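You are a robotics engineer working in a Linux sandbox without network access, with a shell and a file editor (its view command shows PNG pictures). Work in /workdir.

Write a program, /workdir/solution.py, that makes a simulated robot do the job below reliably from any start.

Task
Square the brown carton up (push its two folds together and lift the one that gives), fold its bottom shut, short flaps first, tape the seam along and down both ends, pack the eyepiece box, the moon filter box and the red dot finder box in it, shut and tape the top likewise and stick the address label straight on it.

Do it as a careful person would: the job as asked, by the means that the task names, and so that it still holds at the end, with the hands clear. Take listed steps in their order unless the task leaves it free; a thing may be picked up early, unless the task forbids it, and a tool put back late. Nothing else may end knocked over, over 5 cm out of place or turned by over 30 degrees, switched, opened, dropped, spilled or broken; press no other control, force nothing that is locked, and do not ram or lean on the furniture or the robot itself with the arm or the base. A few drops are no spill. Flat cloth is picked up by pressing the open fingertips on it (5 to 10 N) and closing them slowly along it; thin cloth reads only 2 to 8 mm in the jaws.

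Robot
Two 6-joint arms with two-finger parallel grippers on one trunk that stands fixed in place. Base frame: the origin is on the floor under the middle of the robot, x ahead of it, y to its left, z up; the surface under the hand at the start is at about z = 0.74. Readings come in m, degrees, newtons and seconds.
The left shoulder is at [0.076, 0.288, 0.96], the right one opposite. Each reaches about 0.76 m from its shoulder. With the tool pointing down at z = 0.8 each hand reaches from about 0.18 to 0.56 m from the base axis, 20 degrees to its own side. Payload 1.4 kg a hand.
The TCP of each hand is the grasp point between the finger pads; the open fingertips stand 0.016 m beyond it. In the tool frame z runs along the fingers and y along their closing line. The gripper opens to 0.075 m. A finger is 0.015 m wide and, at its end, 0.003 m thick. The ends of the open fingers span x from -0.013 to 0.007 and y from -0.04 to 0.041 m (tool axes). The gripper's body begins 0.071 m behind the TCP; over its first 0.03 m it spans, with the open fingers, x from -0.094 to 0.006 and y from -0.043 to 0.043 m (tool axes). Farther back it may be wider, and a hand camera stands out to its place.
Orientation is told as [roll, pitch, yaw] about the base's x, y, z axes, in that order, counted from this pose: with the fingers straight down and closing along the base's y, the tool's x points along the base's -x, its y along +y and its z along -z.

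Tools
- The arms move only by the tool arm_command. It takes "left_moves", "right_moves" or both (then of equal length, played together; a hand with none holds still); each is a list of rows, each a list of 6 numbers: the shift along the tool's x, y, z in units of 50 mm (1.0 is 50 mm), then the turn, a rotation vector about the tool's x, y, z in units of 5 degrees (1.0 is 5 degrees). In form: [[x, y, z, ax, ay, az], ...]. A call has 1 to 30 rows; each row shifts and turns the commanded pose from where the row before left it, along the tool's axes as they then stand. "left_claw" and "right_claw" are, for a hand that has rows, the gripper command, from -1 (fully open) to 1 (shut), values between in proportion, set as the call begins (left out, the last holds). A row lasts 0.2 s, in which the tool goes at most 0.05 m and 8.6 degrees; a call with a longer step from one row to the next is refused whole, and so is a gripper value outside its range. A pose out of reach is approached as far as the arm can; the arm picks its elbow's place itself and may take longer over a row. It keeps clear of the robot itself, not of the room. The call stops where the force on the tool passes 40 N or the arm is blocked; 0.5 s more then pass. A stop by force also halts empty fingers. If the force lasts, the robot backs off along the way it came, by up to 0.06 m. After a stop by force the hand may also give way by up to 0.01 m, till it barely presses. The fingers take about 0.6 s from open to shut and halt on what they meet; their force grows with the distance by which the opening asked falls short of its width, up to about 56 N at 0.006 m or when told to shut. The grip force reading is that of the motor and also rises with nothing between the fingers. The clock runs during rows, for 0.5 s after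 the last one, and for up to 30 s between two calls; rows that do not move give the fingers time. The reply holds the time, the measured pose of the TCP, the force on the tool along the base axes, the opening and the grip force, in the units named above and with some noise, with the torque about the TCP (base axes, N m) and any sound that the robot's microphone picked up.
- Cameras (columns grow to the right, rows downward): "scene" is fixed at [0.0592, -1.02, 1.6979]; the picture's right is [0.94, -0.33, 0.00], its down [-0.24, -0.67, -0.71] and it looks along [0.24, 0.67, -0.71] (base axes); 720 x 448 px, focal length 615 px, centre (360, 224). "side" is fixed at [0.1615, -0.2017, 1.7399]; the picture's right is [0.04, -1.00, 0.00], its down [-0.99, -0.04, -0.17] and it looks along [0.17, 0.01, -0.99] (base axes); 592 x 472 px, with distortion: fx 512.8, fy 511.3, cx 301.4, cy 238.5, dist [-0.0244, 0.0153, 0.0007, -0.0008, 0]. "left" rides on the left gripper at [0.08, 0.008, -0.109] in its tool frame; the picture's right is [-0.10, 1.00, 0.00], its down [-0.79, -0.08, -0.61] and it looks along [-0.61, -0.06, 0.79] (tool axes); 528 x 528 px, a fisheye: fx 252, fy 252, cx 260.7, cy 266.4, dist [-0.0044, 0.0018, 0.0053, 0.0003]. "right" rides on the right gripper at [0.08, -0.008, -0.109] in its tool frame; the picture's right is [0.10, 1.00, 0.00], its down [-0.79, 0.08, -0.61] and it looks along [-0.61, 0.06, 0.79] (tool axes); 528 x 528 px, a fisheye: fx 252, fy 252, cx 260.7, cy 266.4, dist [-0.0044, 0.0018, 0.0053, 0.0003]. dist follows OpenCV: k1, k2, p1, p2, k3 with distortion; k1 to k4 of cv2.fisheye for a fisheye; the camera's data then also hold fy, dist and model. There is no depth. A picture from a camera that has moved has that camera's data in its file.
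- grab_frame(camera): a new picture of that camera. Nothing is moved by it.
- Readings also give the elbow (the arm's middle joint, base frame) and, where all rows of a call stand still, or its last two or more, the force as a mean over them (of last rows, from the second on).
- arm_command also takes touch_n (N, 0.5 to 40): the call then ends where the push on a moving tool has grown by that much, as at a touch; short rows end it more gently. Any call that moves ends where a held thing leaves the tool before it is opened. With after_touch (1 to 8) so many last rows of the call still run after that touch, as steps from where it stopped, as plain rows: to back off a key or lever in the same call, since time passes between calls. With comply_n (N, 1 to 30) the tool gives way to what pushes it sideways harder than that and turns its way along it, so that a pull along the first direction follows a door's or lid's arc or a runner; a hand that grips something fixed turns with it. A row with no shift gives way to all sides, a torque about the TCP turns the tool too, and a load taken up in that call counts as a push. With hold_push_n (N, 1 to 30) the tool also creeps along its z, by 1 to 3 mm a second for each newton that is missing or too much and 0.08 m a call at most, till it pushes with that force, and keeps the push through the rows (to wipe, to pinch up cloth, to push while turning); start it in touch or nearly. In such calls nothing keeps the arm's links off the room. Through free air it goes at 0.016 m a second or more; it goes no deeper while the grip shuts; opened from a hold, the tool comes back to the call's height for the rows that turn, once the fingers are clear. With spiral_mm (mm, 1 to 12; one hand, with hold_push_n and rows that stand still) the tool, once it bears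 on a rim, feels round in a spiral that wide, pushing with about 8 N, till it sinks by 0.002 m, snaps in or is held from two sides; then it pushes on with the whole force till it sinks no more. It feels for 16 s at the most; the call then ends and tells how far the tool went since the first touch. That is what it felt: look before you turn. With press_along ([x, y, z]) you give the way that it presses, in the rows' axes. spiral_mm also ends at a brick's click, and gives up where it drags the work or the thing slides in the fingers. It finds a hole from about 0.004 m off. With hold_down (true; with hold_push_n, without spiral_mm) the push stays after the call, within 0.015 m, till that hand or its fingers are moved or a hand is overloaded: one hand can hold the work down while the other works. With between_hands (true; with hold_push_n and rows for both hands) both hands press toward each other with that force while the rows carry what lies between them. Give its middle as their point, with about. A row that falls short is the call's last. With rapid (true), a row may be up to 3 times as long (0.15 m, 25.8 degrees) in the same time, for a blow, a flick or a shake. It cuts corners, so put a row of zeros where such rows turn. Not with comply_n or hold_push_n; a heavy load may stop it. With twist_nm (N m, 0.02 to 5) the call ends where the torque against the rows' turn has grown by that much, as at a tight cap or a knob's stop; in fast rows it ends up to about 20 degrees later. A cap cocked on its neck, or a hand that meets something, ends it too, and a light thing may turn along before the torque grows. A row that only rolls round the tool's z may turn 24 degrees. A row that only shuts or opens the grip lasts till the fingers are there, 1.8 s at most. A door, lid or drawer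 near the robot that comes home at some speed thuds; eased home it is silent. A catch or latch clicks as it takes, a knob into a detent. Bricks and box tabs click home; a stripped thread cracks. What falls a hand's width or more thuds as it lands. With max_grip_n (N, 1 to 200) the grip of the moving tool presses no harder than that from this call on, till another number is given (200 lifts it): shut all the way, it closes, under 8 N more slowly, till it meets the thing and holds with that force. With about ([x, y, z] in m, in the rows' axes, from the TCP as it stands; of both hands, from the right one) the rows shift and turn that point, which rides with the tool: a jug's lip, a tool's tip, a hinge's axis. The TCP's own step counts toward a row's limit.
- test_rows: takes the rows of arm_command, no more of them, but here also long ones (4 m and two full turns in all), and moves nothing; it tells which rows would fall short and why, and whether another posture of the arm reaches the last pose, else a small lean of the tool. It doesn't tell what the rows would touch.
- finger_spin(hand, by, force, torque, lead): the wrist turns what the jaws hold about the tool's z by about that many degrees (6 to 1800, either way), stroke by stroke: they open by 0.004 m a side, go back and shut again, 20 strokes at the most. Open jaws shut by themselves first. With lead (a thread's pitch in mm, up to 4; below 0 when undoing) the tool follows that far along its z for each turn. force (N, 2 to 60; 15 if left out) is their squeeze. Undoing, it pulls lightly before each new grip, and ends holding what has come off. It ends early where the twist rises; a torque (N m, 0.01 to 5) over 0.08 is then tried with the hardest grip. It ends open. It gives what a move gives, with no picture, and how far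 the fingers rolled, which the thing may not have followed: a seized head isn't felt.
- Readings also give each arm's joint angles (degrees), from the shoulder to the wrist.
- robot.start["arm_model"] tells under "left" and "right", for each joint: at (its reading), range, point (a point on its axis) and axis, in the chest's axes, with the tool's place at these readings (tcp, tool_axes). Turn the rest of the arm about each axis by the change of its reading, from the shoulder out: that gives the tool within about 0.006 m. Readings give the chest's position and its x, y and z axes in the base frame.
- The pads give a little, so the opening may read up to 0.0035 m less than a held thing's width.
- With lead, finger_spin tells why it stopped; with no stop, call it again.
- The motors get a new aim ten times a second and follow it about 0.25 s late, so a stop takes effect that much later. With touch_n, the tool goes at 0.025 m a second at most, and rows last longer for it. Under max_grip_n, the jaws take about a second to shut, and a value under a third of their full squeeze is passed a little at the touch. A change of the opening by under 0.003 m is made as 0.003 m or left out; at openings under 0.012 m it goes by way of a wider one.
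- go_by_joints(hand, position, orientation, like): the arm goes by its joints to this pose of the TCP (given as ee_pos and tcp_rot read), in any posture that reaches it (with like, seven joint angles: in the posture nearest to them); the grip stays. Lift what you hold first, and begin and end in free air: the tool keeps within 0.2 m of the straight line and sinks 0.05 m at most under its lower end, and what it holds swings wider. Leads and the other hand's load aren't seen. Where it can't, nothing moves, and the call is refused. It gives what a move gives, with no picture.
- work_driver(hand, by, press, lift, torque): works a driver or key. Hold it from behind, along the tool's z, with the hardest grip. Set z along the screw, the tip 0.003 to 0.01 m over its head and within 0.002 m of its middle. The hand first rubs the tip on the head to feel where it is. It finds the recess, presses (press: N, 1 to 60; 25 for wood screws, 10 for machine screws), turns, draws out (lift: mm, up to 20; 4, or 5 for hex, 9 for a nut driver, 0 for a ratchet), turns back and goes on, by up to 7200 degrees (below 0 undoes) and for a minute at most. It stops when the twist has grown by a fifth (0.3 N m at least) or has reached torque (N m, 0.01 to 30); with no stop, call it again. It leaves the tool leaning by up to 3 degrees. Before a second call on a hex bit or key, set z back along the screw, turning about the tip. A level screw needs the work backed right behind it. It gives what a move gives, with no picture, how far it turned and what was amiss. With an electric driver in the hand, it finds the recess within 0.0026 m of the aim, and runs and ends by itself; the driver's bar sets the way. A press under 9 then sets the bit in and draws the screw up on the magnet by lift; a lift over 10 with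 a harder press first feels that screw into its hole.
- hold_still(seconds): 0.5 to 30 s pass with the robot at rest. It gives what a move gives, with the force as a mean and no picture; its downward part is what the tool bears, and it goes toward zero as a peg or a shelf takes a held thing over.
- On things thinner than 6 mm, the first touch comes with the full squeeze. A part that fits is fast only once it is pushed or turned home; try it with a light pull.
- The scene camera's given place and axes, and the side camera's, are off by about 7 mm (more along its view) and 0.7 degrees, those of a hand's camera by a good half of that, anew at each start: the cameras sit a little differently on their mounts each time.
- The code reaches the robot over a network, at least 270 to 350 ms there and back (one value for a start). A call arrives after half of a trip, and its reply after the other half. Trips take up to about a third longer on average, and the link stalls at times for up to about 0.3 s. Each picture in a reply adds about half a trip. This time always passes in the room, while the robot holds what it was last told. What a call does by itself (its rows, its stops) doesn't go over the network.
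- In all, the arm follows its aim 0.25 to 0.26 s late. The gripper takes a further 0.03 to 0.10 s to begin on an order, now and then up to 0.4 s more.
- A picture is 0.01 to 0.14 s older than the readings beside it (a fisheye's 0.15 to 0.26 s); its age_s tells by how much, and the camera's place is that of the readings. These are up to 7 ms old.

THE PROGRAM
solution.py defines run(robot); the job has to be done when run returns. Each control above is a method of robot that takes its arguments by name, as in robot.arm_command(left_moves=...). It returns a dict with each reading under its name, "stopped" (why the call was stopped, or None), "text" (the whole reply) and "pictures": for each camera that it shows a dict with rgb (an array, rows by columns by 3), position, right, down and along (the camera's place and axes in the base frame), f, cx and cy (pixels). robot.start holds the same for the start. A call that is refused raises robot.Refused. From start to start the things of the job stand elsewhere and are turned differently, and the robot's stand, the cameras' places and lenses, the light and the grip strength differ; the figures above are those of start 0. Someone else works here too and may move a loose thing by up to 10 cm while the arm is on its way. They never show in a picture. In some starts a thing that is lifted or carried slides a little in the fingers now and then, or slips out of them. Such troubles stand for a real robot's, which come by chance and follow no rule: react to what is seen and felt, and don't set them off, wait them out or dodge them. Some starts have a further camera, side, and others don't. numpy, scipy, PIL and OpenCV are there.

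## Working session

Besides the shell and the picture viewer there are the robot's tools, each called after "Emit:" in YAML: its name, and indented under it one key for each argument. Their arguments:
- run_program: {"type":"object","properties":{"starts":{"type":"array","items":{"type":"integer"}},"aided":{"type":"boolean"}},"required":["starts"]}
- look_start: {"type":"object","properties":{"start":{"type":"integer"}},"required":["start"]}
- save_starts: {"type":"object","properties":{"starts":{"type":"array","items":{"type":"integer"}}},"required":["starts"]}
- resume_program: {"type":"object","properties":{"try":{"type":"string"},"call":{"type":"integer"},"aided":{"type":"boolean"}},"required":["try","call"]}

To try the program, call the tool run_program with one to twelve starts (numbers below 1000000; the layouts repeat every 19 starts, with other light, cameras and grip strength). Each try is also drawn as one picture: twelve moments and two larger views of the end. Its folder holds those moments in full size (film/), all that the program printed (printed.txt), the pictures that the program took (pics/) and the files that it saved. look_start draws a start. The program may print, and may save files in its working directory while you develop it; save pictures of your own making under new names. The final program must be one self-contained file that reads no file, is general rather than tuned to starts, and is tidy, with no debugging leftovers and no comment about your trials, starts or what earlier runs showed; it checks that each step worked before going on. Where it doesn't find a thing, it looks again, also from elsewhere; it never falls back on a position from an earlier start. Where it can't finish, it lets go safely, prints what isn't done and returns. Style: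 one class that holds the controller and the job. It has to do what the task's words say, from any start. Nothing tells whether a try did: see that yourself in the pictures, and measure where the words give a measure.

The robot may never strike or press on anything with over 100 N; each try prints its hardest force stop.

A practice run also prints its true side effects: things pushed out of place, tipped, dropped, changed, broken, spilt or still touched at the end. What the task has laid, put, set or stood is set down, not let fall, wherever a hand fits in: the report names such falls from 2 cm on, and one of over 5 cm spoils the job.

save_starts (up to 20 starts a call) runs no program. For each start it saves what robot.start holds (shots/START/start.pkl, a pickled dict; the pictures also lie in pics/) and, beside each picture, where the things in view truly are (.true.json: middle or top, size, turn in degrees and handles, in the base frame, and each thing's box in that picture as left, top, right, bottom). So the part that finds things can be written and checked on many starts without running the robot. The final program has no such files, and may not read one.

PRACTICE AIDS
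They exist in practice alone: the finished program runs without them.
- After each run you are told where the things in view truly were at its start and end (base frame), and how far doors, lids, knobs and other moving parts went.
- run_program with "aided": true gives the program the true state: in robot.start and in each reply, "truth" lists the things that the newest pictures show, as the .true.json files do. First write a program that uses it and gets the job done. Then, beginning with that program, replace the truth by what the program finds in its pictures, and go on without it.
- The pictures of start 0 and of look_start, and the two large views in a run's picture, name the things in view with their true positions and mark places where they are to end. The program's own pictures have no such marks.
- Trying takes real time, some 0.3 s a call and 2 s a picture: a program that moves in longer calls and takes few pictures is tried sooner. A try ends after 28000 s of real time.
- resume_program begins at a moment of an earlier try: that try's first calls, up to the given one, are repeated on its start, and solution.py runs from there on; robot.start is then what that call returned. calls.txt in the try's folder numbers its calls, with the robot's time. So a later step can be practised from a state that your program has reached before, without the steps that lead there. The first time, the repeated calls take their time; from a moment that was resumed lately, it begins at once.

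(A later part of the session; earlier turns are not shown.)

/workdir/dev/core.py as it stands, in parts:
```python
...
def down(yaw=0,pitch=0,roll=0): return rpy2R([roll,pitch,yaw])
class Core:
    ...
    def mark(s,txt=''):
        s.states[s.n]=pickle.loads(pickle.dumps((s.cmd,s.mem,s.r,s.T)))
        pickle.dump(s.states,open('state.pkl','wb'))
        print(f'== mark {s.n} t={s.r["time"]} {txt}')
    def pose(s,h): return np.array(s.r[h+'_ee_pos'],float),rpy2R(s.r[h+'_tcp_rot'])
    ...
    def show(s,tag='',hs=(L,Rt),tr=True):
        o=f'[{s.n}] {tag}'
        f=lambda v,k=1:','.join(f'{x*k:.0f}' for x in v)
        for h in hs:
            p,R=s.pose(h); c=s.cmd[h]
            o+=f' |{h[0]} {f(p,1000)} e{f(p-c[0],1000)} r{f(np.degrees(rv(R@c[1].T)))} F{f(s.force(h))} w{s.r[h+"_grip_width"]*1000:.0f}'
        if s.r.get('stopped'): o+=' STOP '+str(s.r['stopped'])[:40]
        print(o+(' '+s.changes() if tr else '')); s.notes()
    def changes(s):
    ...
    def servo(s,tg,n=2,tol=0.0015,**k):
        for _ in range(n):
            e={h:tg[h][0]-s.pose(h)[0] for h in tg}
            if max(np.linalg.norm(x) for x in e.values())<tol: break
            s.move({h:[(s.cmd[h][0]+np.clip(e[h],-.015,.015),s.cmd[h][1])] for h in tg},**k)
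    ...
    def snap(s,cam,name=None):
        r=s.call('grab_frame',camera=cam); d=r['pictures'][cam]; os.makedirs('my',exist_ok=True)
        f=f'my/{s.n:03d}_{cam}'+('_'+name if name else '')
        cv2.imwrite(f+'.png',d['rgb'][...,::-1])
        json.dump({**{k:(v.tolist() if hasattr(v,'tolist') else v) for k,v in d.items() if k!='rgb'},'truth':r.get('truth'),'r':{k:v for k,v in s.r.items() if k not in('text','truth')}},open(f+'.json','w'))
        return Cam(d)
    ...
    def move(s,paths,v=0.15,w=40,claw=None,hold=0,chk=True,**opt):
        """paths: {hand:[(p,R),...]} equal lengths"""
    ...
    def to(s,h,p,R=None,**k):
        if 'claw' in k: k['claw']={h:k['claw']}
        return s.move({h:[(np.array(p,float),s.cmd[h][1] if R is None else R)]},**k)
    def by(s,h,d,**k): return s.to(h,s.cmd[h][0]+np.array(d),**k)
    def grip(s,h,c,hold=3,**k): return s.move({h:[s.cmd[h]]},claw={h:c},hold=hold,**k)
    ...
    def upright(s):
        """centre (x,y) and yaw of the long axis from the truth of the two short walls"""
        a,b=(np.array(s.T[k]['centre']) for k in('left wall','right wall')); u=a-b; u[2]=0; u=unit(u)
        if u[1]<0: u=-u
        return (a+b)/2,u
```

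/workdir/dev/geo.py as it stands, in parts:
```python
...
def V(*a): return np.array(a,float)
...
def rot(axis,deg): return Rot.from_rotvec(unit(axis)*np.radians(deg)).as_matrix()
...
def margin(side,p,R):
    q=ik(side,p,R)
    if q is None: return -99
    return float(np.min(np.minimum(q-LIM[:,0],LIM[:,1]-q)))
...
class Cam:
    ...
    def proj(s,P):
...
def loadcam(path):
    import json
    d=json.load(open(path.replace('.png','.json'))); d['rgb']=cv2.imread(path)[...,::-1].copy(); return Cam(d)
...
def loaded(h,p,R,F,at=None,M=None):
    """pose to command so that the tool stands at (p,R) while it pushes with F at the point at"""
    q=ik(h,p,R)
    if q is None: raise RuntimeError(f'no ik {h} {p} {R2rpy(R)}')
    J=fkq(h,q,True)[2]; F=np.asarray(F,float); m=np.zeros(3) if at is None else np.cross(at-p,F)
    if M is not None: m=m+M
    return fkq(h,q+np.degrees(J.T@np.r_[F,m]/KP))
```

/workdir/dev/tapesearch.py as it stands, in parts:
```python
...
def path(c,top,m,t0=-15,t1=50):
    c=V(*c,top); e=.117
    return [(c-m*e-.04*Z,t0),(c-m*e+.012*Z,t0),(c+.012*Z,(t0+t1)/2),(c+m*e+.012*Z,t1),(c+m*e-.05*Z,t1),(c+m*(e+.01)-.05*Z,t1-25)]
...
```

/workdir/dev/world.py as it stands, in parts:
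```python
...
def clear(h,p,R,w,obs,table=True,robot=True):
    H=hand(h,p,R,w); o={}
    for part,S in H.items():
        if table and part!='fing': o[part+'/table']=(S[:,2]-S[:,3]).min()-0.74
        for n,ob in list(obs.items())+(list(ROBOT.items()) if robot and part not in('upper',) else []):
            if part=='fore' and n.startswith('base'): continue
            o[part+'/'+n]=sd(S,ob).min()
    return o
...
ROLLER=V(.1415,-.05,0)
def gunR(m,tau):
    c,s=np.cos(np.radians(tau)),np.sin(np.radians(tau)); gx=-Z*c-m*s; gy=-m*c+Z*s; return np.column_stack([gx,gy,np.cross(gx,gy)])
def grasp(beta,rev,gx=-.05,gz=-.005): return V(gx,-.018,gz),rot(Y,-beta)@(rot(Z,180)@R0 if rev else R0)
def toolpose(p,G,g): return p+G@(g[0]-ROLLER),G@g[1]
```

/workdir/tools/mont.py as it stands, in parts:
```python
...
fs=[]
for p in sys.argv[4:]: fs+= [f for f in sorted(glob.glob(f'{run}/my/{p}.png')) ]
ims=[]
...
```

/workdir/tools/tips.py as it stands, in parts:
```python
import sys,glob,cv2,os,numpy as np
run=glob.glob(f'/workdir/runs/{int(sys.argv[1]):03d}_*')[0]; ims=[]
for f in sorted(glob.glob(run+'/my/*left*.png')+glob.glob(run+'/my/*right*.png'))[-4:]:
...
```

View /workdir/v/m.png

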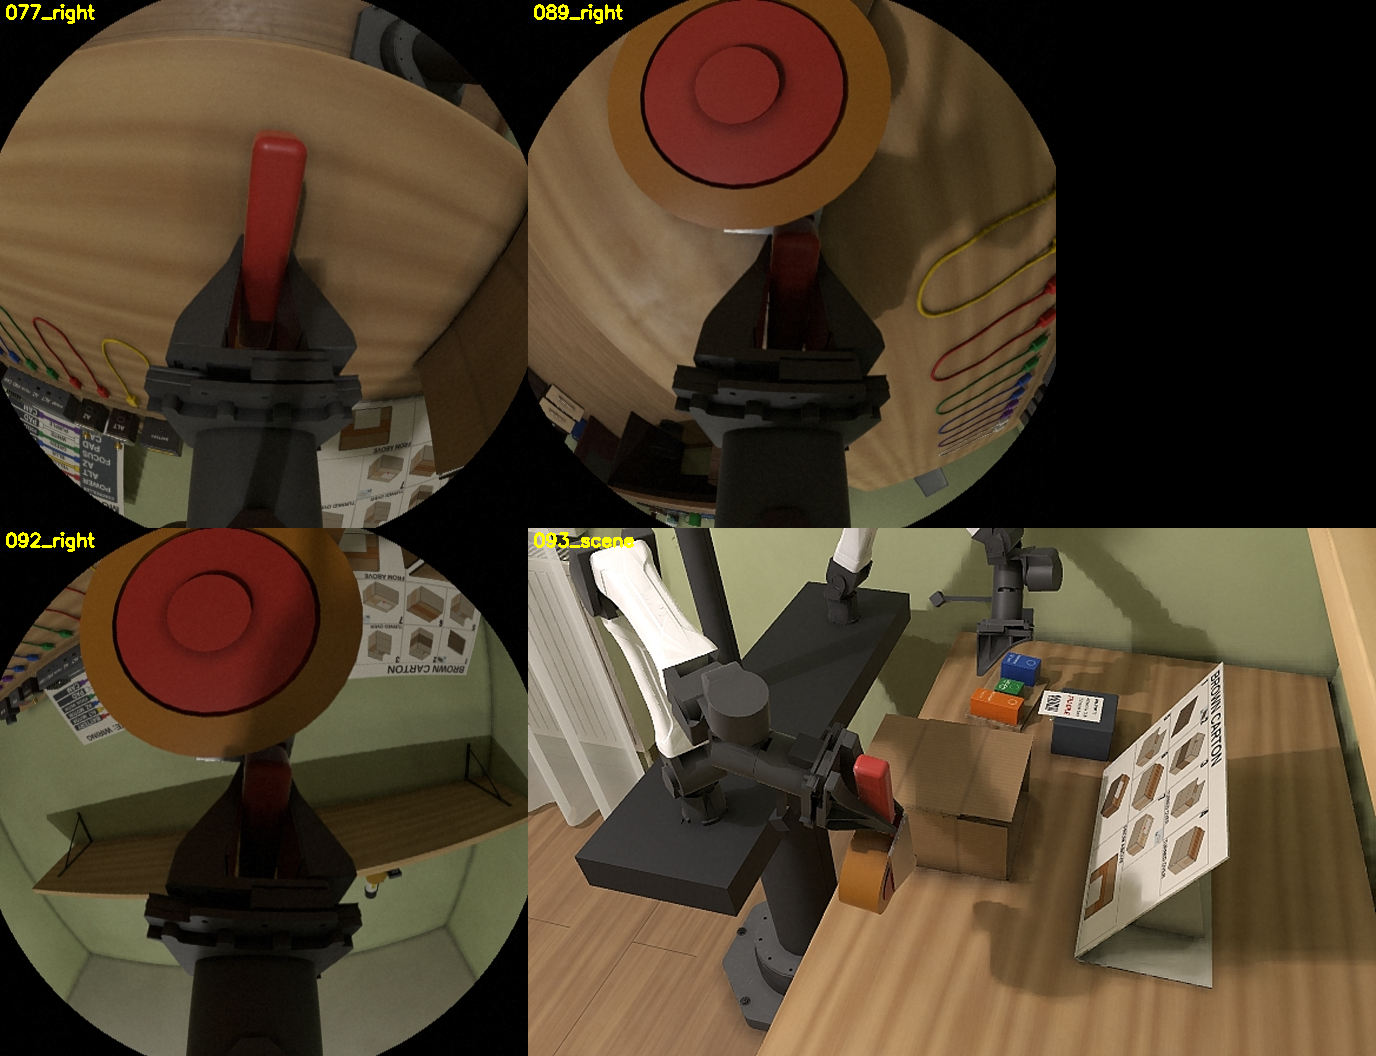

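View /workdir/runs/025_start4/film.png

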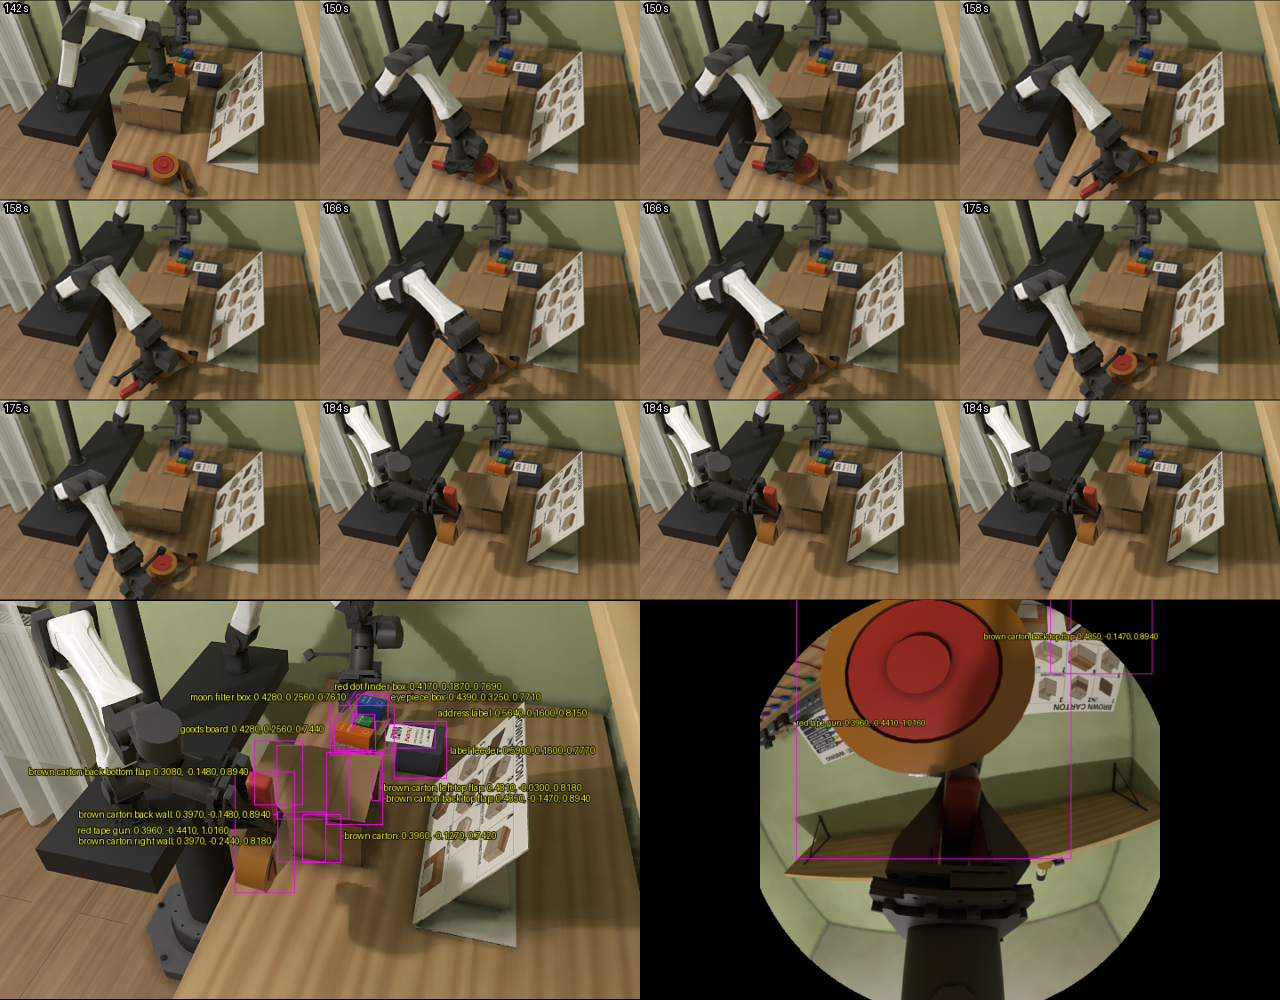

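```bash
cd /workdir
cat > /tmp/a.py <<'E'
import sys; sys.path.insert(0,'/workdir/dev')
from world import *
g=grasp(10,1)
for yaw in (60,75,90,105,120,135,150):
  for x in (.4,.45,.5,.55):
    m=rot(Z,yaw)@X; o=[]
    for y,tau in((-.52,-15),(-.52,10),(-.38,10),(-.38,35),(-.38,55)):
        p,R=toolpose(V(x,-.38,.752)+m*(y+.38),gunR(m,tau),g); mg=margin('right',p,R)
        c=clear('right',p,R,.022,{}) if mg>-99 else {'x':0}
        o.append(f'{mg:4.0f}/{min(c.values())*1000:4.0f}')
    print(yaw,x,*o)
E
python3 /tmp/a.py
```

```text
60 0.4   14/  67    7/  38   13/  67   28/ 118   22/  98
60 0.45   19/  93   15/  75   24/ 114   35/ 118   25/  98
60 0.5   26/ 104   25/ 117   35/ 123   37/ 118   28/  98
60 0.55   31/ 104   35/ 123   42/ 123   39/ 118   30/  98
75 0.4   31/ 104   16/  78   10/  51   16/  82    8/  92
75 0.45   36/ 104   24/ 113   20/  97   25/ 118   14/  98
75 0.5   37/ 104   33/ 123   31/ 123   29/ 118   20/  98
75 0.55   40/ 104   39/ 123   38/ 123   34/ 118   27/  98
90 0.4   27/ 104   27/ 123   10/  51    5/  35   -8/  62
90 0.45   33/ 104   35/ 123   20/  95   16/  84    0/  83
90 0.5   39/ 104   41/ 123   30/ 123   23/ 118    7/  98
90 0.55   43/ 104   44/ 123   38/ 123   28/ 118   15/  98
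105 0.4   19/ 104   29/ 123   14/  69   -2/   3  -30/   0
105 0.45   23/ 104   35/ 123   23/ 111    9/  53  -14/  46
105 0.5   27/ 104   39/ 123   34/ 123   20/ 103   -4/  81
105 0.55   31/ 104   43/ 123   41/ 123   25/ 118    5/  98
120 0.4   12/ 104   18/ 123   22/ 104   -3/  -3  -83/ -48
120 0.45   15/ 104   22/ 123   30/ 123    7/  44  -30/   1
120 0.5   18/ 104   26/ 123   36/ 123   18/  93  -13/  51
120 0.55  -99/   0   29/ 123   39/ 123   26/ 118   -2/  91
135 0.4  -99/   0   10/ 123   11/ 123    5/  30  -89/ -54
135 0.45  -99/   0   12/ 123   15/ 123   12/  65  -27/  -8
135 0.5  -99/   0   15/ 123   18/ 123   22/ 108  -11/  40
135 0.55  -99/   0   17/ 123   21/ 123   31/ 118   -1/  83
150 0.4  -99/   0   -8/ 123  -19/ 123  -51/ 112  -32/  -5
150 0.45  -99/   0   -0/ 123    5/ 123   -7/ 118  -26/  64
150 0.5  -99/   0  -99/   0    8/ 123    8/ 118    8/  77
150 0.55  -99/   0  -99/   0    9/ 123   11/ 118   13/  98
```

```bash
cd /workdir; cat > solution.py <<'E'
import sys; sys.path.insert(0,'/workdir/dev')
from core import *
def run(robot):
    s=Core(robot); s.changes()
    s.mem['ignore']=('handle','roll','nose','roller')
    g=grasp(10,1); m=Y
    def P(p,tau,F=(0,0,0)):
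        G=gunR(m,tau); tp,R=toolpose(p,G,g); com=p+G@(V(.03,0,0)-ROLLER); W=V(0,0,4.5)
        return loaded(Rt,tp,R,V(*F)+W,M=np.cross(p-tp,F)+np.cross(com-tp,W))
    def go(p,tau,F=(0,0,0),tag='',**k):
        s.move({Rt:[P(p,tau,F)]},hold=2,**k); tp,R=s.pose(Rt); G=R@g[1].T; r=tp-G@(g[0]-ROLLER)
        s.show(f'{tag} roller {np.round(r*1000)} tau {np.degrees(np.arcsin(-G[:,0]@m)):.0f} M{s.r["right_moment"]}',(Rt,))
    go(V(.47,-.58,.88),10); go(V(.47,-.58,.78),10,v=.08); s.snap('scene')
    go(V(.47,-.58,.752),10,(0,0,-8),v=.03,tag='press'); s.snap('scene'); s.mark()
    for y in(-.55,-.52,-.49,-.46): go(V(.47,y,.752),10,(0,0,-8),v=.04,tag='roll')
    s.snap('scene'); s.mark()
    for tau in(25,40,50,58): go(V(.47,-.46,.752),tau,(0,0,-8),v=.06,w=20,tag='tilt')
    s.snap('scene'); s.mark()
    go(V(.47,-.45,.77),58,v=.03,tag='lift'); go(V(.47,-.44,.80),50,v=.03,tag='lift'); s.snap('scene'); go(V(.47,-.44,.85),20,v=.06,tag='lift'); s.snap('scene'); s.mark()
E
python3 dev/dry.py 25 93
```

```text
resume 025_start4 93
RuntimeError: unreachable right row 2/5 [ 0.468 -0.312  0.857] [-78.014 -34.939  74.985] q=[ 10.222  35.38  155.205 -90.272 108.028 -51.243]
 [' "/workdir/solution.py", line 17, in run', 'e "/workdir/solution.py", line 11, in go', '"/workdir/dev/core.py", line 84, in move']
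```

```bash
cd /workdir; sed -i 's/-\.58/-.61/g; s/(-.55,-.52,-.49,-.46)/(-.585,-.56,-.535,-.51)/; s/-\.46,/-.51,/; s/-\.45,/-.50,/; s/-\.44,/-.49,/g' solution.py; python3 dev/dry.py 25 93; python3 - <<'E'
import json,glob
for f in glob.glob('/workdir/shots/4/pics/*.true.json'):
    for t in json.load(open(f))['things']:
        if t.get('centre',[0,0])[1]<-.4: print(t['name'],t['centre'],t['size'],t.get('yaw'))
E
```

```text
resume 025_start4 93
RuntimeError: unreachable right row 2/5 [ 0.466 -0.361  0.85 ] [-75.942 -35.403  73.673] q=[ -0.735  35.523 156.293 -90.305  97.193 -52.31 ]
 [' "/workdir/solution.py", line 17, in run', 'e "/workdir/solution.py", line 11, in go', '"/workdir/dev/core.py", line 84, in move']
```

```bash
cd /workdir; cat > solution.py <<'E'
import sys; sys.path.insert(0,'/workdir/dev')
from core import *
def run(robot):
    s=Core(robot); s.changes()
    s.mem['ignore']=('handle','roll','nose','roller')
    g=grasp(10,1); m=rot(Z,65)@X
    def P(p,tau,F=(0,0,0)):
        G=gunR(m,tau); tp,R=toolpose(p,G,g); com=p+G@(V(.03,0,0)-ROLLER); W=V(0,0,4.5)
        return loaded(Rt,tp,R,V(*F)+W,M=np.cross(p-tp,F)+np.cross(com-tp,W))
    def go(d,z,tau,F=(0,0,0),tag='',**k):
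        p=V(.47,-.59,z)+d*m
        s.move({Rt:[P(p,tau,F)]},hold=2,**k); tp,R=s.pose(Rt); G=R@g[1].T; r=tp-G@(g[0]-ROLLER)
        s.show(f'{tag} roller {np.round(r*1000)} tau {np.degrees(np.arcsin(-G[:,0]@m)):.0f} M{s.r["right_moment"]}',(Rt,))
    go(0,.88,10); go(0,.78,10,v=.08); s.snap('scene')
    go(0,.752,10,(0,0,-8),v=.03,tag='press'); s.snap('scene'); s.mark()
    for d in(.03,.06,.09,.12): go(d,.752,10,(0,0,-8),v=.04,tag='roll')
    s.snap('scene'); s.mark()
    for tau in(25,40,50,58): go(.12,.752,tau,(0,0,-8),v=.06,w=20,tag='tilt')
    s.snap('scene'); s.mark()
    go(.13,.77,58,v=.03,tag='lift'); go(.14,.80,50,v=.03,tag='lift'); s.snap('scene'); go(.14,.85,20,v=.06,tag='lift'); s.snap('scene'); s.mark()
E
python3 dev/dry.py 25 93
```

```text
resume 025_start4 93
dry ok, t= 219.9
```

Emit:
resume_program:
  try: "025_start4"
  call: 93
  aided: true

```text
start 4: the program ran to its end; ended at 223 s after 20 calls; force stops 0; side effects: parcel gun is still touched; picture: runs/026_start4/film.png
truly, at the start (base frame, m): brown carton middle [0.44, -0.12, 0.742], turned -90.0 degrees; eyepiece box middle [0.439, 0.325, 0.771], turned -99.0 degrees; brown carton inside top [0.395, -0.12, 0.818], turned -90.0 degrees; moon filter box middle [0.428, 0.256, 0.761], turned -99.0 degrees; red dot finder box middle [0.417, 0.187, 0.769], turned -99.0 degrees; address label middle [0.564, 0.16, 0.815], turned -90.0 degrees; brown carton left bottom flap middle [0.355, -0.09, 0.748], turned to 0.0 degrees (shut 90.0, open 0.0); brown carton front bottom flap middle [0.351, -0.12, 0.742], turned to 0.0 degrees (shut 90.0, open 0.0); goods board middle [0.428, 0.256, 0.744], turned -99.0 degrees; brown carton left wall middle [0.44, -0.09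, 0.748], turned to 2.0 degrees (shut 90.0, open 0.0); brown carton back bottom flap middle [0.351, -0.27, 0.751], turned to 0.0 degrees (shut 90.0, open 0.0); brown carton right bottom flap middle [0.355, -0.3, 0.744], turned to -0.0 degrees (shut 90.0, open 0.0); brown carton back wall middle [0.44, -0.27, 0.751], turned to 178.0 degrees (shut 90.0, open 0.0); brown carton left top flap middle [0.525, -0.09, 0.748], turned to 0.0 degrees (shut 90.0, open 0.0); brown carton front top flap middle [0.529, -0.12, 0.742], turned to 0.0 degrees (shut 90.0, open 0.0); brown carton right wall middle [0.44, -0.3, 0.744], turned to 2.0 degrees (shut 90.0, open 0.0)
truly, at the end (base frame, m): eyepiece box middle [0.439, 0.325, 0.771], turned -99.0 degrees; moon filter box middle [0.428, 0.256, 0.761], turned -99.0 degrees; red dot finder box middle [0.417, 0.187, 0.769], turned -99.0 degrees; address label middle [0.564, 0.16, 0.815], turned -90.0 degrees; red tape gun middle [0.522, -0.456, 1.001], turned -119.0 degrees; brown carton left wall middle [0.401, -0.023, 0.819], turned to 85.1 degrees (shut 90.0, open 0.0); goods board middle [0.428, 0.256, 0.744], turned -99.0 degrees; brown carton left bottom flap middle [0.316, -0.026, 0.819], turned to 0.0 degrees (shut 90.0, open 0.0); brown carton left top flap middle [0.486, -0.022, 0.819], turned to 1.3 degrees (shut 90.0, open 0.0); label feeder middle [0.59, 0.16, 0.777], turned -90.0 degrees; brown carton back wall middle [0.404, -0.136, 0.895], turned to 94.9 degrees (shut 90.0, open 0.0); brown carton back bottom flap middle [0.315, -0.139, 0.895], turned to 0.0 degrees (shut 90.0, open 0.0); brown carton back top flap middle [0.493, -0.134, 0.894], turned to 1.6 degrees (shut 90.0, open 0.0); brown carton right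 top flap middle [0.492, -0.234, 0.818], turned to -0.0 degrees (shut 90.0, open 0.0); brown carton front bottom flap middle [0.315, -0.126, 0.742], turned to 0.7 degrees (shut 90.0, open 0.0); brown carton front top flap middle [0.493, -0.121, 0.742], turned to 0.6 degrees (shut 90.0, open 0.0)
truly, parts that move: brown carton left bottom flap turns from 90 (shut) to 0 (open) degrees: 0 at the start, 0 to 0 on the way, 0 at the end; brown carton front bottom flap turns from 90 (shut) to 0 (open) degrees: 0 at the start, 0 to 0.7 on the way, 0.7 at the end; brown carton left wall turns from 90 (shut) to 0 (open) degrees: 2 at the start, 2 to 85.1 on the way, 85.1 at the end; brown carton back bottom flap turns from 90 (shut) to 0 (open) degrees: 0 at the start, 0 to 0 on the way, 0 at the end; brown carton right bottom flap turns from 90 (shut) to 0 (open) degrees: -0 at the start, -0 to -0 on the way, -0 at the end; brown carton back wall turns from 90 (shut) to 0 (open) degrees: 178 at the start, 94.9 to 178 on the way, 94.9 at the end; brown carton left top flap turns from 90 (shut) to 0 (open) degrees: 0 at the start, 0 to 1.3 on the way, 1.3 at the end; brown carton front top flap turns from 90 (shut) to 0 (open) degrees: 0 at the start, 0 to 0.6 on the way, 0.6 at the end
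[94]  roller [ 468. -588.  883.] tau 10 M[0.12, -0.1, 0.01] |r 471,-588,1078 e-8,7,-47 r6,6,-0 F-1,1,-5 w22 G=447,-607,1031,-121,89 fT=0
[95]  roller [ 475. -593.  791.] tau 10 M[0.19, -0.08, 0.02] |r 476,-592,985 e-7,6,-37 r6,6,-0 F0,-0,-4 w22 G=452,-610,940,-119,90 yello=613,-598,743,0,0 red l=613,-723,743,0,0
[97] press roller [ 463. -586.  749.] tau 10 M[0.11, 0.11, 0.02] |r 471,-589,943 e6,-6,31 r-3,-5,-0 F-2,1,3 w22 G=447,-606,901,-126,88
== mark 98 t=194.6 
[99] roll roller [ 475. -570.  749.] tau 11 M[-0.05, 0.03, 0.04] |r 484,-569,943 e7,-12,31 r-4,-5,-1 F-0,-1,3 w22 G=459,-587,902,-125,88
[100] roll roller [ 488. -546.  748.] tau 12 M[-0.13, -0.02, 0.02] |r 497,-542,942 e8,-12,30 r-4,-5,-1 F1,-1,3 w22 G=472,-561,902,-123,88 yello=728,-566,747,-90,90
[101] roll roller [ 500. -518.  748.] tau 12 M[-0.17, -0.06, 0.02] |r 510,-514,942 e9,-9,30 r-3,-5,-1 F0,-1,3 w22 G=484,-533,902,-122,89 yello=613,-598,743,0,0 rT=0 yello=728,-566,747,-90,90
[102] roll roller [ 509. -492.  748.] tau 12 M[-0.16, -0.06, 0.03] |r 520,-488,941 e7,-9,29 r-3,-5,-1 F-1,-1,2 w22 G=494,-507,902,-123,88 yello=613,-598,743,0,0 yello=728,-566,747,-90,90
== mark 103 t=203.1 
[104] tilt roller [ 510. -479.  745.] tau 25 M[-0.17, 0.07, 0.0] |r 541,-437,932 e4,-4,22 r-1,-4,-0 F-2,-0,2 w22 G=511,-464,901,-121,87 yello=613,-598,743,0,0 yello=728,-566,747,-90,90
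[105] tilt roller [ 510. -476.  741.] tau 39 M[-0.27, 0.05, 0.06] |r 561,-394,909 e-1,-3,13 r-1,-1,-0 F-2,-0,2 w22 G=528,-427,891,-119,87 yello=613,-598,743,0,0
[106] tilt roller [ 511. -476.  740.] tau 49 M[-0.29, 0.2, -0.01] |r 572,-368,889 e-4,-2,8 r-2,1,-0 F-2,-1,2 w22 G=538,-404,878,-118,88
[107] tilt roller [ 519. -472.  739.] tau 54 M[0.01, 0.0, 0.03] |r 583,-353,878 e-2,-5,13 r0,0,-0 F-3,-1,1 w22 C=401,-125,742,-89,0 G=549,-390,872,-118,88 bT=2 carto=740,-140,873,-90,0
     > the right forearm leant on something, up to 11 N
== mark 108 t=211.6 
[109] lift roller [ 522. -474.  766.] tau 58 M[0.26, -0.21, 0.02] |r 590,-344,893 e-6,-1,-33 r2,4,1 F-0,-0,-5 w22 C=404,-124,742,-88,0 G=555,-381,888,-117,89 W=85
     > the right forearm leant on something, up to 12 N
[110] lift roller [ 530. -466.  799.] tau 51 M[0.22, -0.2, 0.0] |r 589,-352,946 e-2,0,-32 r1,4,-0 F1,0,-6 w22 G=555,-385,933,-117,89
[112] lift roller [ 530. -465.  847.] tau 21 M[0.16, -0.13, -0.04] |r 550,-433,1038 e-4,3,-46 r2,7,-0 F0,0,-5 w22 G=522,-456,1001,-119,89
== mark 113 t=222.6
```

```bash
cd /workdir; cat > tools/crop.py <<'E'
import sys, cv2, glob, numpy as np, os
sys.path.insert(0,'/workdir/dev'); from geo import *
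# crop.py run cols x y z halfsize(m) outpx pattern... -> v/m.png
run=glob.glob(f'/workdir/runs/{int(sys.argv[1]):03d}_*')[0]; cols=int(sys.argv[2]); P=V(*map(float,sys.argv[3:6])); hs=float(sys.argv[6]); H=int(sys.argv[7]); ims=[]
for p in sys.argv[8:]:
  for f in sorted(glob.glob(f'{run}/my/{p}.png')):
    c=loadcam(f); u,v=c.proj(P); r=hs*c.fx/np.linalg.norm(P-c.pos); k=H/2/r
    im=cv2.warpAffine(c.rgb[...,::-1].copy(),np.array([[k,0,H/2-k*u],[0,k,H/2-k*v]]),(H,H),flags=cv2.INTER_CUBIC)
    cv2.putText(im,os.path.basename(f)[:-4],(5,18),0,0.6,(0,255,255),2); ims.append(im)
rows=[np.hstack(ims[i:i+cols]) for i in range(0,len(ims),cols)]; W=max(r.shape[1] for r in rows)
cv2.imwrite('/workdir/v/m.png',np.vstack([np.pad(r,((0,0),(0,W-r.shape[1]),(0,0))) for r in rows])); print(len(ims))
E
python3 tools/crop.py 26 3 .48 -.53 .79 .14 420 '*scene'
```

```text
6
```

View /workdir/v/m.png

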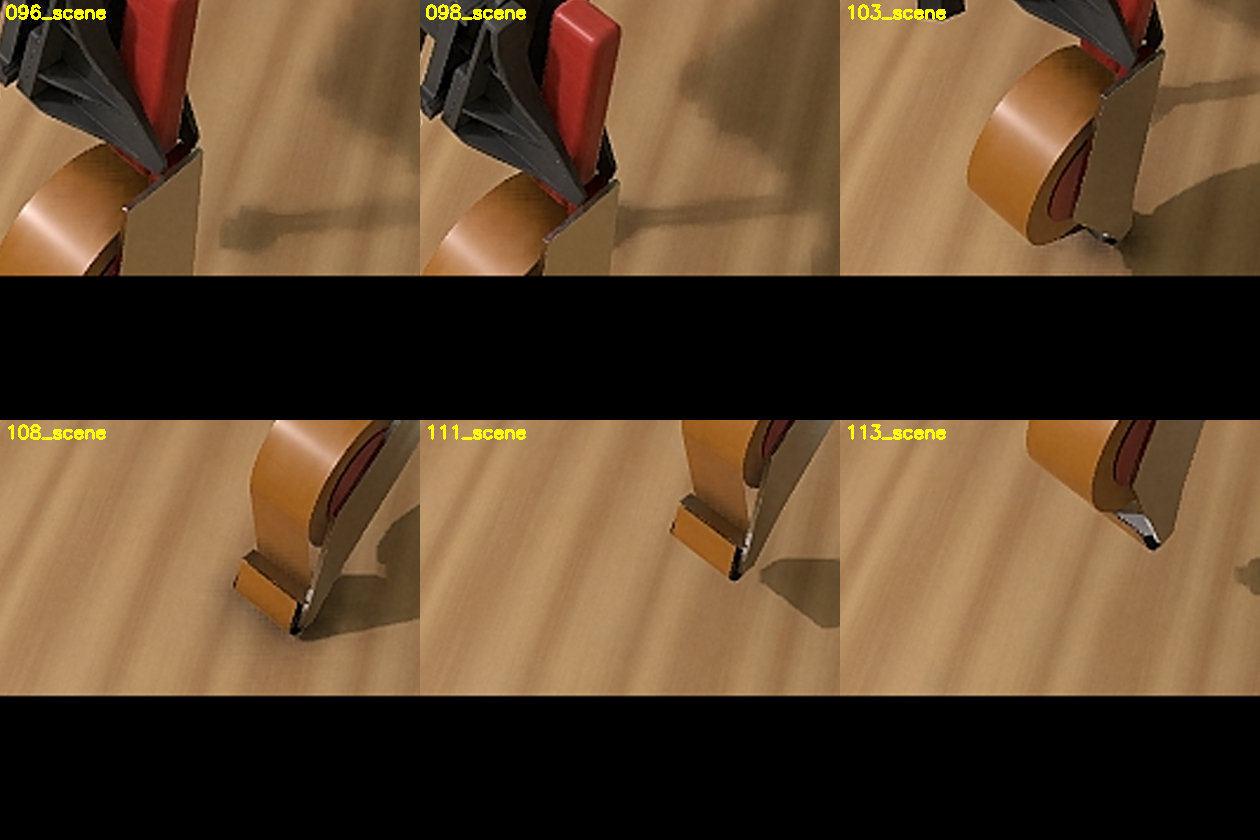

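```bash
cd /workdir
cat > solution.py <<'E'
import sys; sys.path.insert(0,'/workdir/dev')
from core import *
def run(robot):
    s=Core(robot); s.changes()
    s.mem['ignore']=('handle',)
    c=V(.46,-.439,.769); G=np.eye(3)
    def pick(c,G,g):
        p,R=c+G@g[0],G@g[1]
        s.to(Rt,p+0.09*Z,R,claw=-0.35,w=42); s.to(Rt,p+0.012*Z,v=0.1); s.servo({Rt:(p,R)},n=2,v=0.04); s.grip(Rt,1,hold=3)
    g=grasp(0,0,-.085)
    s.to(Rt,V(.38,-.36,.96)); pick(c,G,g)
    s.mem['ignore']=('handle','roll','nose','roller')
    s.by(Rt,0.05*Z,v=0.06,hold=2)
    piv=c+V(.036,.01,0); G=rot(Z,50); c=piv+G@(c-piv)
    s.to(Rt,c+G@g[0]+0.05*Z,G@g[1]); s.to(Rt,c+G@g[0]+0.003*Z,v=0.04); s.grip(Rt,-0.35); s.by(Rt,0.09*Z); s.show('staged',(Rt,))
    if not s.dry: t=s.T['red tape gun']; c=V(*t['centre']); G=rot(Z,t['yaw'])
    g=grasp(10,1); s.to(Rt,s.cmd[Rt][0]+0.02*Z,down(-40)); pick(c,G,g)
    s.by(Rt,0.12*Z,v=0.06,hold=2)
    m=rot(Z,70)@X
    s.move({Rt:[toolpose(V(.47,-.36,.90),gunR(m,0),g)]},hold=2)
    s.to(L,V(.42,.0,.93),down(-10,0,-0)); s.mark()
    def P(p,tau,F=(0,0,0)):
        G=gunR(m,tau); tp,R=toolpose(p,G,g); com=p+G@(V(.03,0,0)-ROLLER); W=V(0,0,4.5)
        return loaded(Rt,tp,R,V(*F)+W,M=np.cross(p-tp,F)+np.cross(com-tp,W))
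    def go(d,z,tau,F=(0,0,0),tag='',**k):
        p=V(.48,-.35,z)+d*m
        s.move({Rt:[P(p,tau,F)]},hold=2,**k); tp,R=s.pose(Rt); G=R@g[1].T; r=tp-G@(g[0]-ROLLER)
        s.show(f'{tag} roller {np.round(r*1000)} tau {np.degrees(np.arcsin(-G[:,0]@m)):.0f} M{s.r["right_moment"]}',(Rt,))
    go(0,.79,10,v=.08); s.mark()
    go(0,.759,10,(0,0,-10),v=.03,tag='press'); s.snap('scene'); s.mark()
    for d in(.03,.06,.09,.12): go(d,.759,10,(0,0,-10),v=.04,tag='roll')
    s.snap('scene'); s.snap(L); s.mark()
E
python3 dev/dry.py 4
```

```text
RuntimeError: unreachable left row 7/8 [0.42 0.   0.93] [  0.   0. -10.] q=None
 [' "/workdir/solution.py", line 21, in run', ' "/workdir/dev/core.py", line 116, in to', '"/workdir/dev/core.py", line 84, in move']
   !! 3 right fing/roll:4 body/roll:28
   !! 4 right fing/roll:4 body/roll:28
```

```bash
cd /workdir; sed -i 's/s.to(L,V(.42,.0,.93),down(-10,0,-0))/s.to(L,V(.42,.02,.88),nat(L,V(.42,.02,.88),30,-30))/' solution.py; python3 dev/dry.py 4
```

```text
dry ok, t= 56.2
   !! 3 right fing/roll:4 body/roll:28
   !! 4 right fing/roll:4 body/roll:28
```

Emit:
run_program:
  starts: [4]
  aided: true

```text
start 4: the program ran to its end; ended at 60 s after 29 calls; force stops 0; side effects: parcel gun is still touched; picture: runs/027_start4/film.png
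truly, at the start (base frame, m): brown carton middle [0.44, -0.12, 0.742], turned -90.0 degrees; eyepiece box middle [0.439, 0.325, 0.771], turned -99.0 degrees; brown carton inside top [0.395, -0.12, 0.818], turned -90.0 degrees; moon filter box middle [0.428, 0.256, 0.761], turned -99.0 degrees; red dot finder box middle [0.417, 0.187, 0.769], turned -99.0 degrees; address label middle [0.564, 0.16, 0.815], turned -90.0 degrees; brown carton left bottom flap middle [0.355, -0.09, 0.748], turned to 0.0 degrees (shut 90.0, open 0.0); brown carton front bottom flap middle [0.351, -0.12, 0.742], turned to 0.0 degrees (shut 90.0, open 0.0); goods board middle [0.428, 0.256, 0.744], turned -99.0 degrees; brown carton left wall middle [0.44, -0.09, 0.748], turned to 2.0 degrees (shut 90.0, open 0.0); brown carton back bottom flap middle [0.351, -0.27, 0.751], turned to 0.0 degrees (shut 90.0, open 0.0); brown carton right bottom flap middle [0.355, -0.3, 0.744], turned to -0.0 degrees (shut 90.0, open 0.0); brown carton back wall middle [0.44, -0.27, 0.751], turned to 178.0 degrees (shut 90.0, open 0.0); brown carton left top flap middle [0.525, -0.09, 0.748], turned to 0.0 degrees (shut 90.0, open 0.0); brown carton front top flap middle [0.529, -0.12, 0.742], turned to 0.0 degrees (shut 90.0, open 0.0); brown carton right wall middle [0.44, -0.3, 0.744], turned to 2.0 degrees (shut 90.0, open 0.0)
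truly, at the end (base frame, m): brown carton middle [0.436, -0.107, 0.745], turned -92.0 degrees; eyepiece box middle [0.439, 0.325, 0.771], turned -99.0 degrees; brown carton inside top [0.392, -0.109, 0.822], turned -92.0 degrees; moon filter box middle [0.428, 0.256, 0.761], turned -99.0 degrees; red dot finder box middle [0.417, 0.187, 0.769], turned -99.0 degrees; address label middle [0.564, 0.16, 0.815], turned -90.0 degrees; red tape gun middle [0.494, -0.28, 0.913], turned -110.0 degrees; brown carton left wall middle [0.437, -0.077, 0.753], turned to 2.0 degrees (shut 90.0, open 0.0); brown carton left bottom flap middle [0.352, -0.075, 0.753], turned to 0.0 degrees (shut 90.0, open 0.0); brown carton left top flap middle [0.522, -0.08, 0.753], turned to 0.0 degrees (shut 90.0, open 0.0); brown carton back top flap middle [0.521, -0.26, 0.749], turned to 0.0 degrees (shut 90.0, open 0.0); brown carton front bottom flap middle [0.347, -0.105, 0.745], turned to 0.0 degrees (shut 90.0, open 0.0); brown carton right top flap middle [0.516, -0.289, 0.742], turned to 0.1 degrees (shut 90.0, open 0.0); brown carton back wall middle [0.432, -0.257, 0.749], turned to 178.0 degrees (shut 90.0, open 0.0); brown carton front top flap middle [0.525, -0.11, 0.745], turned to 0.0 degrees (shut 90.0, open 0.0); brown carton right wall middle [0.431, -0.287, 0.742], turned to 2.0 degrees (shut 90.0, open 0.0)
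truly, parts that move: brown carton left bottom flap turns from 90 (shut) to 0 (open) degrees: 0 at the start, 0 to 0 on the way, 0 at the end; brown carton front bottom flap turns from 90 (shut) to 0 (open) degrees: 0 at the start, 0 to 0 on the way, 0 at the end; brown carton left wall turns from 90 (shut) to 0 (open) degrees: 2 at the start, 2 to 2 on the way, 2 at the end; brown carton back bottom flap turns from 90 (shut) to 0 (open) degrees: 0 at the start, 0 to 0 on the way, 0 at the end; brown carton right bottom flap turns from 90 (shut) to 0 (open) degrees: -0 at the start, -0 to -0 on the way, -0 at the end; brown carton back wall turns from 90 (shut) to 0 (open) degrees: 178 at the start, 178 to 178 on the way, 178 at the end; brown carton left top flap turns from 90 (shut) to 0 (open) degrees: 0 at the start, 0 to 0 on the way, 0 at the end; brown carton front top flap turns from 90 (shut) to 0 (open) degrees: 0 at the start, 0 to 0 on the way, 0 at the end
   !! 3 right fing/roll:2 body/roll:25
   !! 4 right fing/roll:1 body/roll:21
   !! 5 right fing/roll:1 body/roll:21
[11] staged |r 437,-536,846 e-3,4,-11 r1,1,-0 F0,-0,-1 w51 C=437,-108,742,-90,0 yello=728,-566,747,-90,90
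== mark 20 t=42.4 
[21]  roller [ 489. -347.  799.] tau 9 M[0.14, -0.04, 0.01] |r 490,-350,994 e-5,2,-28 r1,6,1 F0,-0,-3 w22 C=436,-107,742,-92,0 G=470,-372,951,-97,93
== mark 21 t=44.8 
[22] press roller [ 469. -356.  753.] tau 12 M[0.06, 0.41, 0.02] |r 482,-352,947 e17,-2,39 r-0,-8,-0 F-1,0,7 w22 C=436,-107,745,-92,2 G=460,-376,909,-108,90
== mark 23 t=50.0 
[24] roll roller [ 475. -340.  753.] tau 13 M[-0.24, 0.2, 0.05] |r 489,-332,947 e13,-7,37 r-1,-7,-1 F-1,-2,6 w22 G=467,-358,910,-108,91
[25] roll roller [ 481. -318.  753.] tau 15 M[-0.33, 0.17, 0.02] |r 498,-306,946 e12,-8,36 r-1,-6,-1 F-1,-2,5 w22 G=475,-333,911,-110,90
[26] roll roller [ 491. -294.  754.] tau 15 M[-0.36, 0.27, 0.04] |r 509,-279,946 e11,-9,35 r-1,-6,-1 F-2,-2,6 w22 G=486,-307,912,-109,91
[27] roll roller [ 499. -268.  754.] tau 16 M[-0.34, 0.37, 0.06] |r 518,-251,947 e9,-8,35 r-2,-5,-2 F-2,-2,7 w22 G=494,-280,913,-110,91
== mark 29 t=58.5
```

```bash
cd /workdir; python3 tools/crop.py 27 3 .50 -.29 .77 .12 460 '*scene' '*left'
```

```text
3
```

View /workdir/v/m.png

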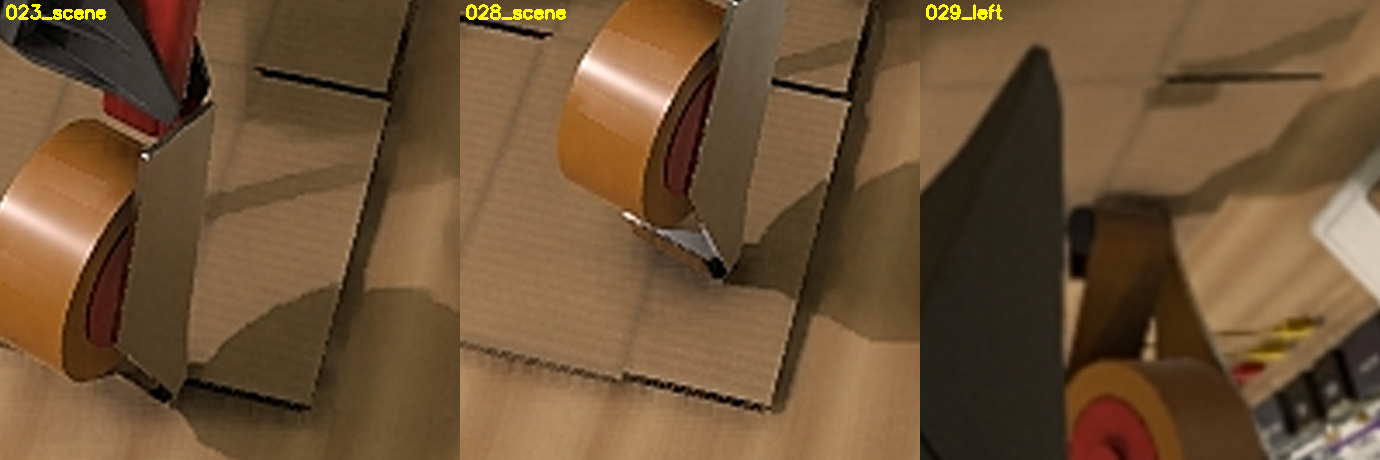

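```bash
cd /workdir
cat > solution.py <<'E'
import sys; sys.path.insert(0,'/workdir/dev')
from core import *
def run(robot):
    s=Core(robot); s.changes()
    g=grasp(10,1); m=rot(Z,65)@X
    def P(p,tau,F=(0,0,0)):
        G=gunR(m,tau); tp,R=toolpose(p,G,g); com=p+G@(V(.03,0,0)-ROLLER); W=V(0,0,4.5)
        return loaded(Rt,tp,R,V(*F)+W,M=np.cross(p-tp,F)+np.cross(com-tp,W))
    def go(d,z,tau,F=(0,0,0),tag='',**k):
        p=V(.51,-.31,z)+d*m
        s.move({Rt:[P(p,tau,F)]},hold=2,**k); tp,R=s.pose(Rt); G=R@g[1].T; r=tp-G@(g[0]-ROLLER)
        s.show(f'{tag} roller {np.round(r*1000)} tau {np.degrees(np.arcsin(-G[:,0]@m)):.0f} M{s.r["right_moment"]}',(Rt,))
    s.to(L,V(.40,.12,.92))
    go(0,.79,42,v=.08)
    go(0,.759,44,(0,0,-16),v=.03,tag='press'); s.snap('scene')
    for d in(.02,.04): go(d,.759,44,(0,0,-16),v=.04,tag='roll')
    s.snap('scene')
    for d in(.07,.09): go(d,.759,30,(0,0,-16),v=.04,tag='roll')
    s.snap('scene'); s.mark()
E
python3 dev/dry.py 27 21
```

```text
resume 027_start4 21
dry ok, t= 61.9
```

Emit:
resume_program:
  try: "027_start4"
  call: 21
  aided: true

```text
start 4: the program ran to its end; ended at 63 s after 10 calls; force stops 0; side effects: parcel gun is still touched; picture: runs/028_start4/film.png
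truly, at the start (base frame, m): brown carton middle [0.44, -0.12, 0.742], turned -90.0 degrees; eyepiece box middle [0.439, 0.325, 0.771], turned -99.0 degrees; brown carton inside top [0.395, -0.12, 0.818], turned -90.0 degrees; moon filter box middle [0.428, 0.256, 0.761], turned -99.0 degrees; red dot finder box middle [0.417, 0.187, 0.769], turned -99.0 degrees; address label middle [0.564, 0.16, 0.815], turned -90.0 degrees; brown carton left bottom flap middle [0.355, -0.09, 0.748], turned to 0.0 degrees (shut 90.0, open 0.0); brown carton front bottom flap middle [0.351, -0.12, 0.742], turned to 0.0 degrees (shut 90.0, open 0.0); goods board middle [0.428, 0.256, 0.744], turned -99.0 degrees; brown carton left wall middle [0.44, -0.09, 0.748], turned to 2.0 degrees (shut 90.0, open 0.0); brown carton back bottom flap middle [0.351, -0.27, 0.751], turned to 0.0 degrees (shut 90.0, open 0.0); brown carton right bottom flap middle [0.355, -0.3, 0.744], turned to -0.0 degrees (shut 90.0, open 0.0); brown carton back wall middle [0.44, -0.27, 0.751], turned to 178.0 degrees (shut 90.0, open 0.0); brown carton left top flap middle [0.525, -0.09, 0.748], turned to 0.0 degrees (shut 90.0, open 0.0); brown carton front top flap middle [0.529, -0.12, 0.742], turned to 0.0 degrees (shut 90.0, open 0.0); brown carton right wall middle [0.44, -0.3, 0.744], turned to 2.0 degrees (shut 90.0, open 0.0)
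truly, at the end (base frame, m): brown carton middle [0.436, -0.107, 0.745], turned -92.0 degrees; eyepiece box middle [0.439, 0.325, 0.771], turned -99.0 degrees; brown carton inside top [0.392, -0.109, 0.822], turned -92.0 degrees; moon filter box middle [0.428, 0.256, 0.761], turned -99.0 degrees; red dot finder box middle [0.417, 0.187, 0.769], turned -99.0 degrees; address label middle [0.564, 0.16, 0.815], turned -90.0 degrees; red tape gun middle [0.533, -0.227, 0.898], turned -119.0 degrees; brown carton back top flap middle [0.521, -0.26, 0.749], turned to 0.4 degrees (shut 90.0, open 0.0); brown carton front top flap middle [0.525, -0.11, 0.745], turned to 0.0 degrees (shut 90.0, open 0.0); carton leaflet middle [0.74, -0.14, 0.873], turned -90.0 degrees; brown carton left top flap middle [0.522, -0.08, 0.753], turned to 0.0 degrees (shut 90.0, open 0.0); brown carton right top flap middle [0.516, -0.289, 0.742], turned to 0.0 degrees (shut 90.0, open 0.0); goods board middle [0.428, 0.256, 0.744], turned -99.0 degrees; brown carton back wall middle [0.432, -0.257, 0.749], turned to 178.0 degrees (shut 90.0, open 0.0); brown carton left wall middle [0.437, -0.077, 0.753], turned to 2.0 degrees (shut 90.0, open 0.0); brown carton right wall middle [0.431, -0.287, 0.742], turned to 2.0 degrees (shut 90.0, open 0.0)
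truly, parts that move: brown carton left bottom flap turns from 90 (shut) to 0 (open) degrees: 0 at the start, 0 to 0 on the way, 0 at the end; brown carton front bottom flap turns from 90 (shut) to 0 (open) degrees: 0 at the start, 0 to 0 on the way, 0 at the end; brown carton left wall turns from 90 (shut) to 0 (open) degrees: 2 at the start, 2 to 2 on the way, 2 at the end; brown carton back bottom flap turns from 90 (shut) to 0 (open) degrees: 0 at the start, 0 to 0 on the way, 0 at the end; brown carton right bottom flap turns from 90 (shut) to 0 (open) degrees: -0 at the start, -0 to -0 on the way, -0 at the end; brown carton back wall turns from 90 (shut) to 0 (open) degrees: 178 at the start, 178 to 178 on the way, 178 at the end; brown carton left top flap turns from 90 (shut) to 0 (open) degrees: 0 at the start, 0 to 0 on the way, 0 at the end; brown carton front top flap turns from 90 (shut) to 0 (open) degrees: 0 at the start, 0 to 0 on the way, 0 at the end
[23]  roller [ 511. -310.  792.] tau 41 M[0.26, -0.18, 0.01] |r 558,-219,957 e-3,-0,-18 r1,2,1 F-2,-1,-3 w22 G=528,-256,939,-112,92 goods=428,256,744,-99,0 carto=740,-140,873,-90,0
[24] press roller [ 512. -301.  746.] tau 42 M[-0.85, 0.64, 0.01] |r 562,-210,910 e4,-5,35 r-4,-1,-1 F-1,0,10 w22 C=436,-107,745,-92,2 G=531,-248,896,-113,90
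[26] roll roller [ 510. -297.  746.] tau 44 M[-1.09, 0.52, 0.2] |r 568,-201,904 e1,-15,30 r-6,2,-2 F-1,-2,9 w22 G=536,-240,892,-115,89 rT=0
[27] roll roller [ 510. -288.  745.] tau 47 M[-1.17, 0.46, 0.11] |r 572,-187,899 e-4,-19,26 r-8,3,-3 F-1,-3,7 w22 G=539,-227,889,-116,89
[29] roll roller [ 503. -279.  747.] tau 39 M[-1.16, 0.43, 0.11] |r 561,-201,914 e1,-16,32 r-8,1,-3 F2,-0,8 w22 G=528,-238,899,-119,88
[30] roll roller [ 504. -269.  747.] tau 40 M[-1.17, 0.48, 0.09] |r 566,-189,913 e-4,-23,31 r-9,2,-3 F-2,-3,8 w22 G=532,-227,898,-119,87
== mark 31 t=62.6
```

```bash
cd /workdir; python3 tools/crop.py 28 3 .52 -.27 .77 .12 460 '*scene'
```

```text
3
```

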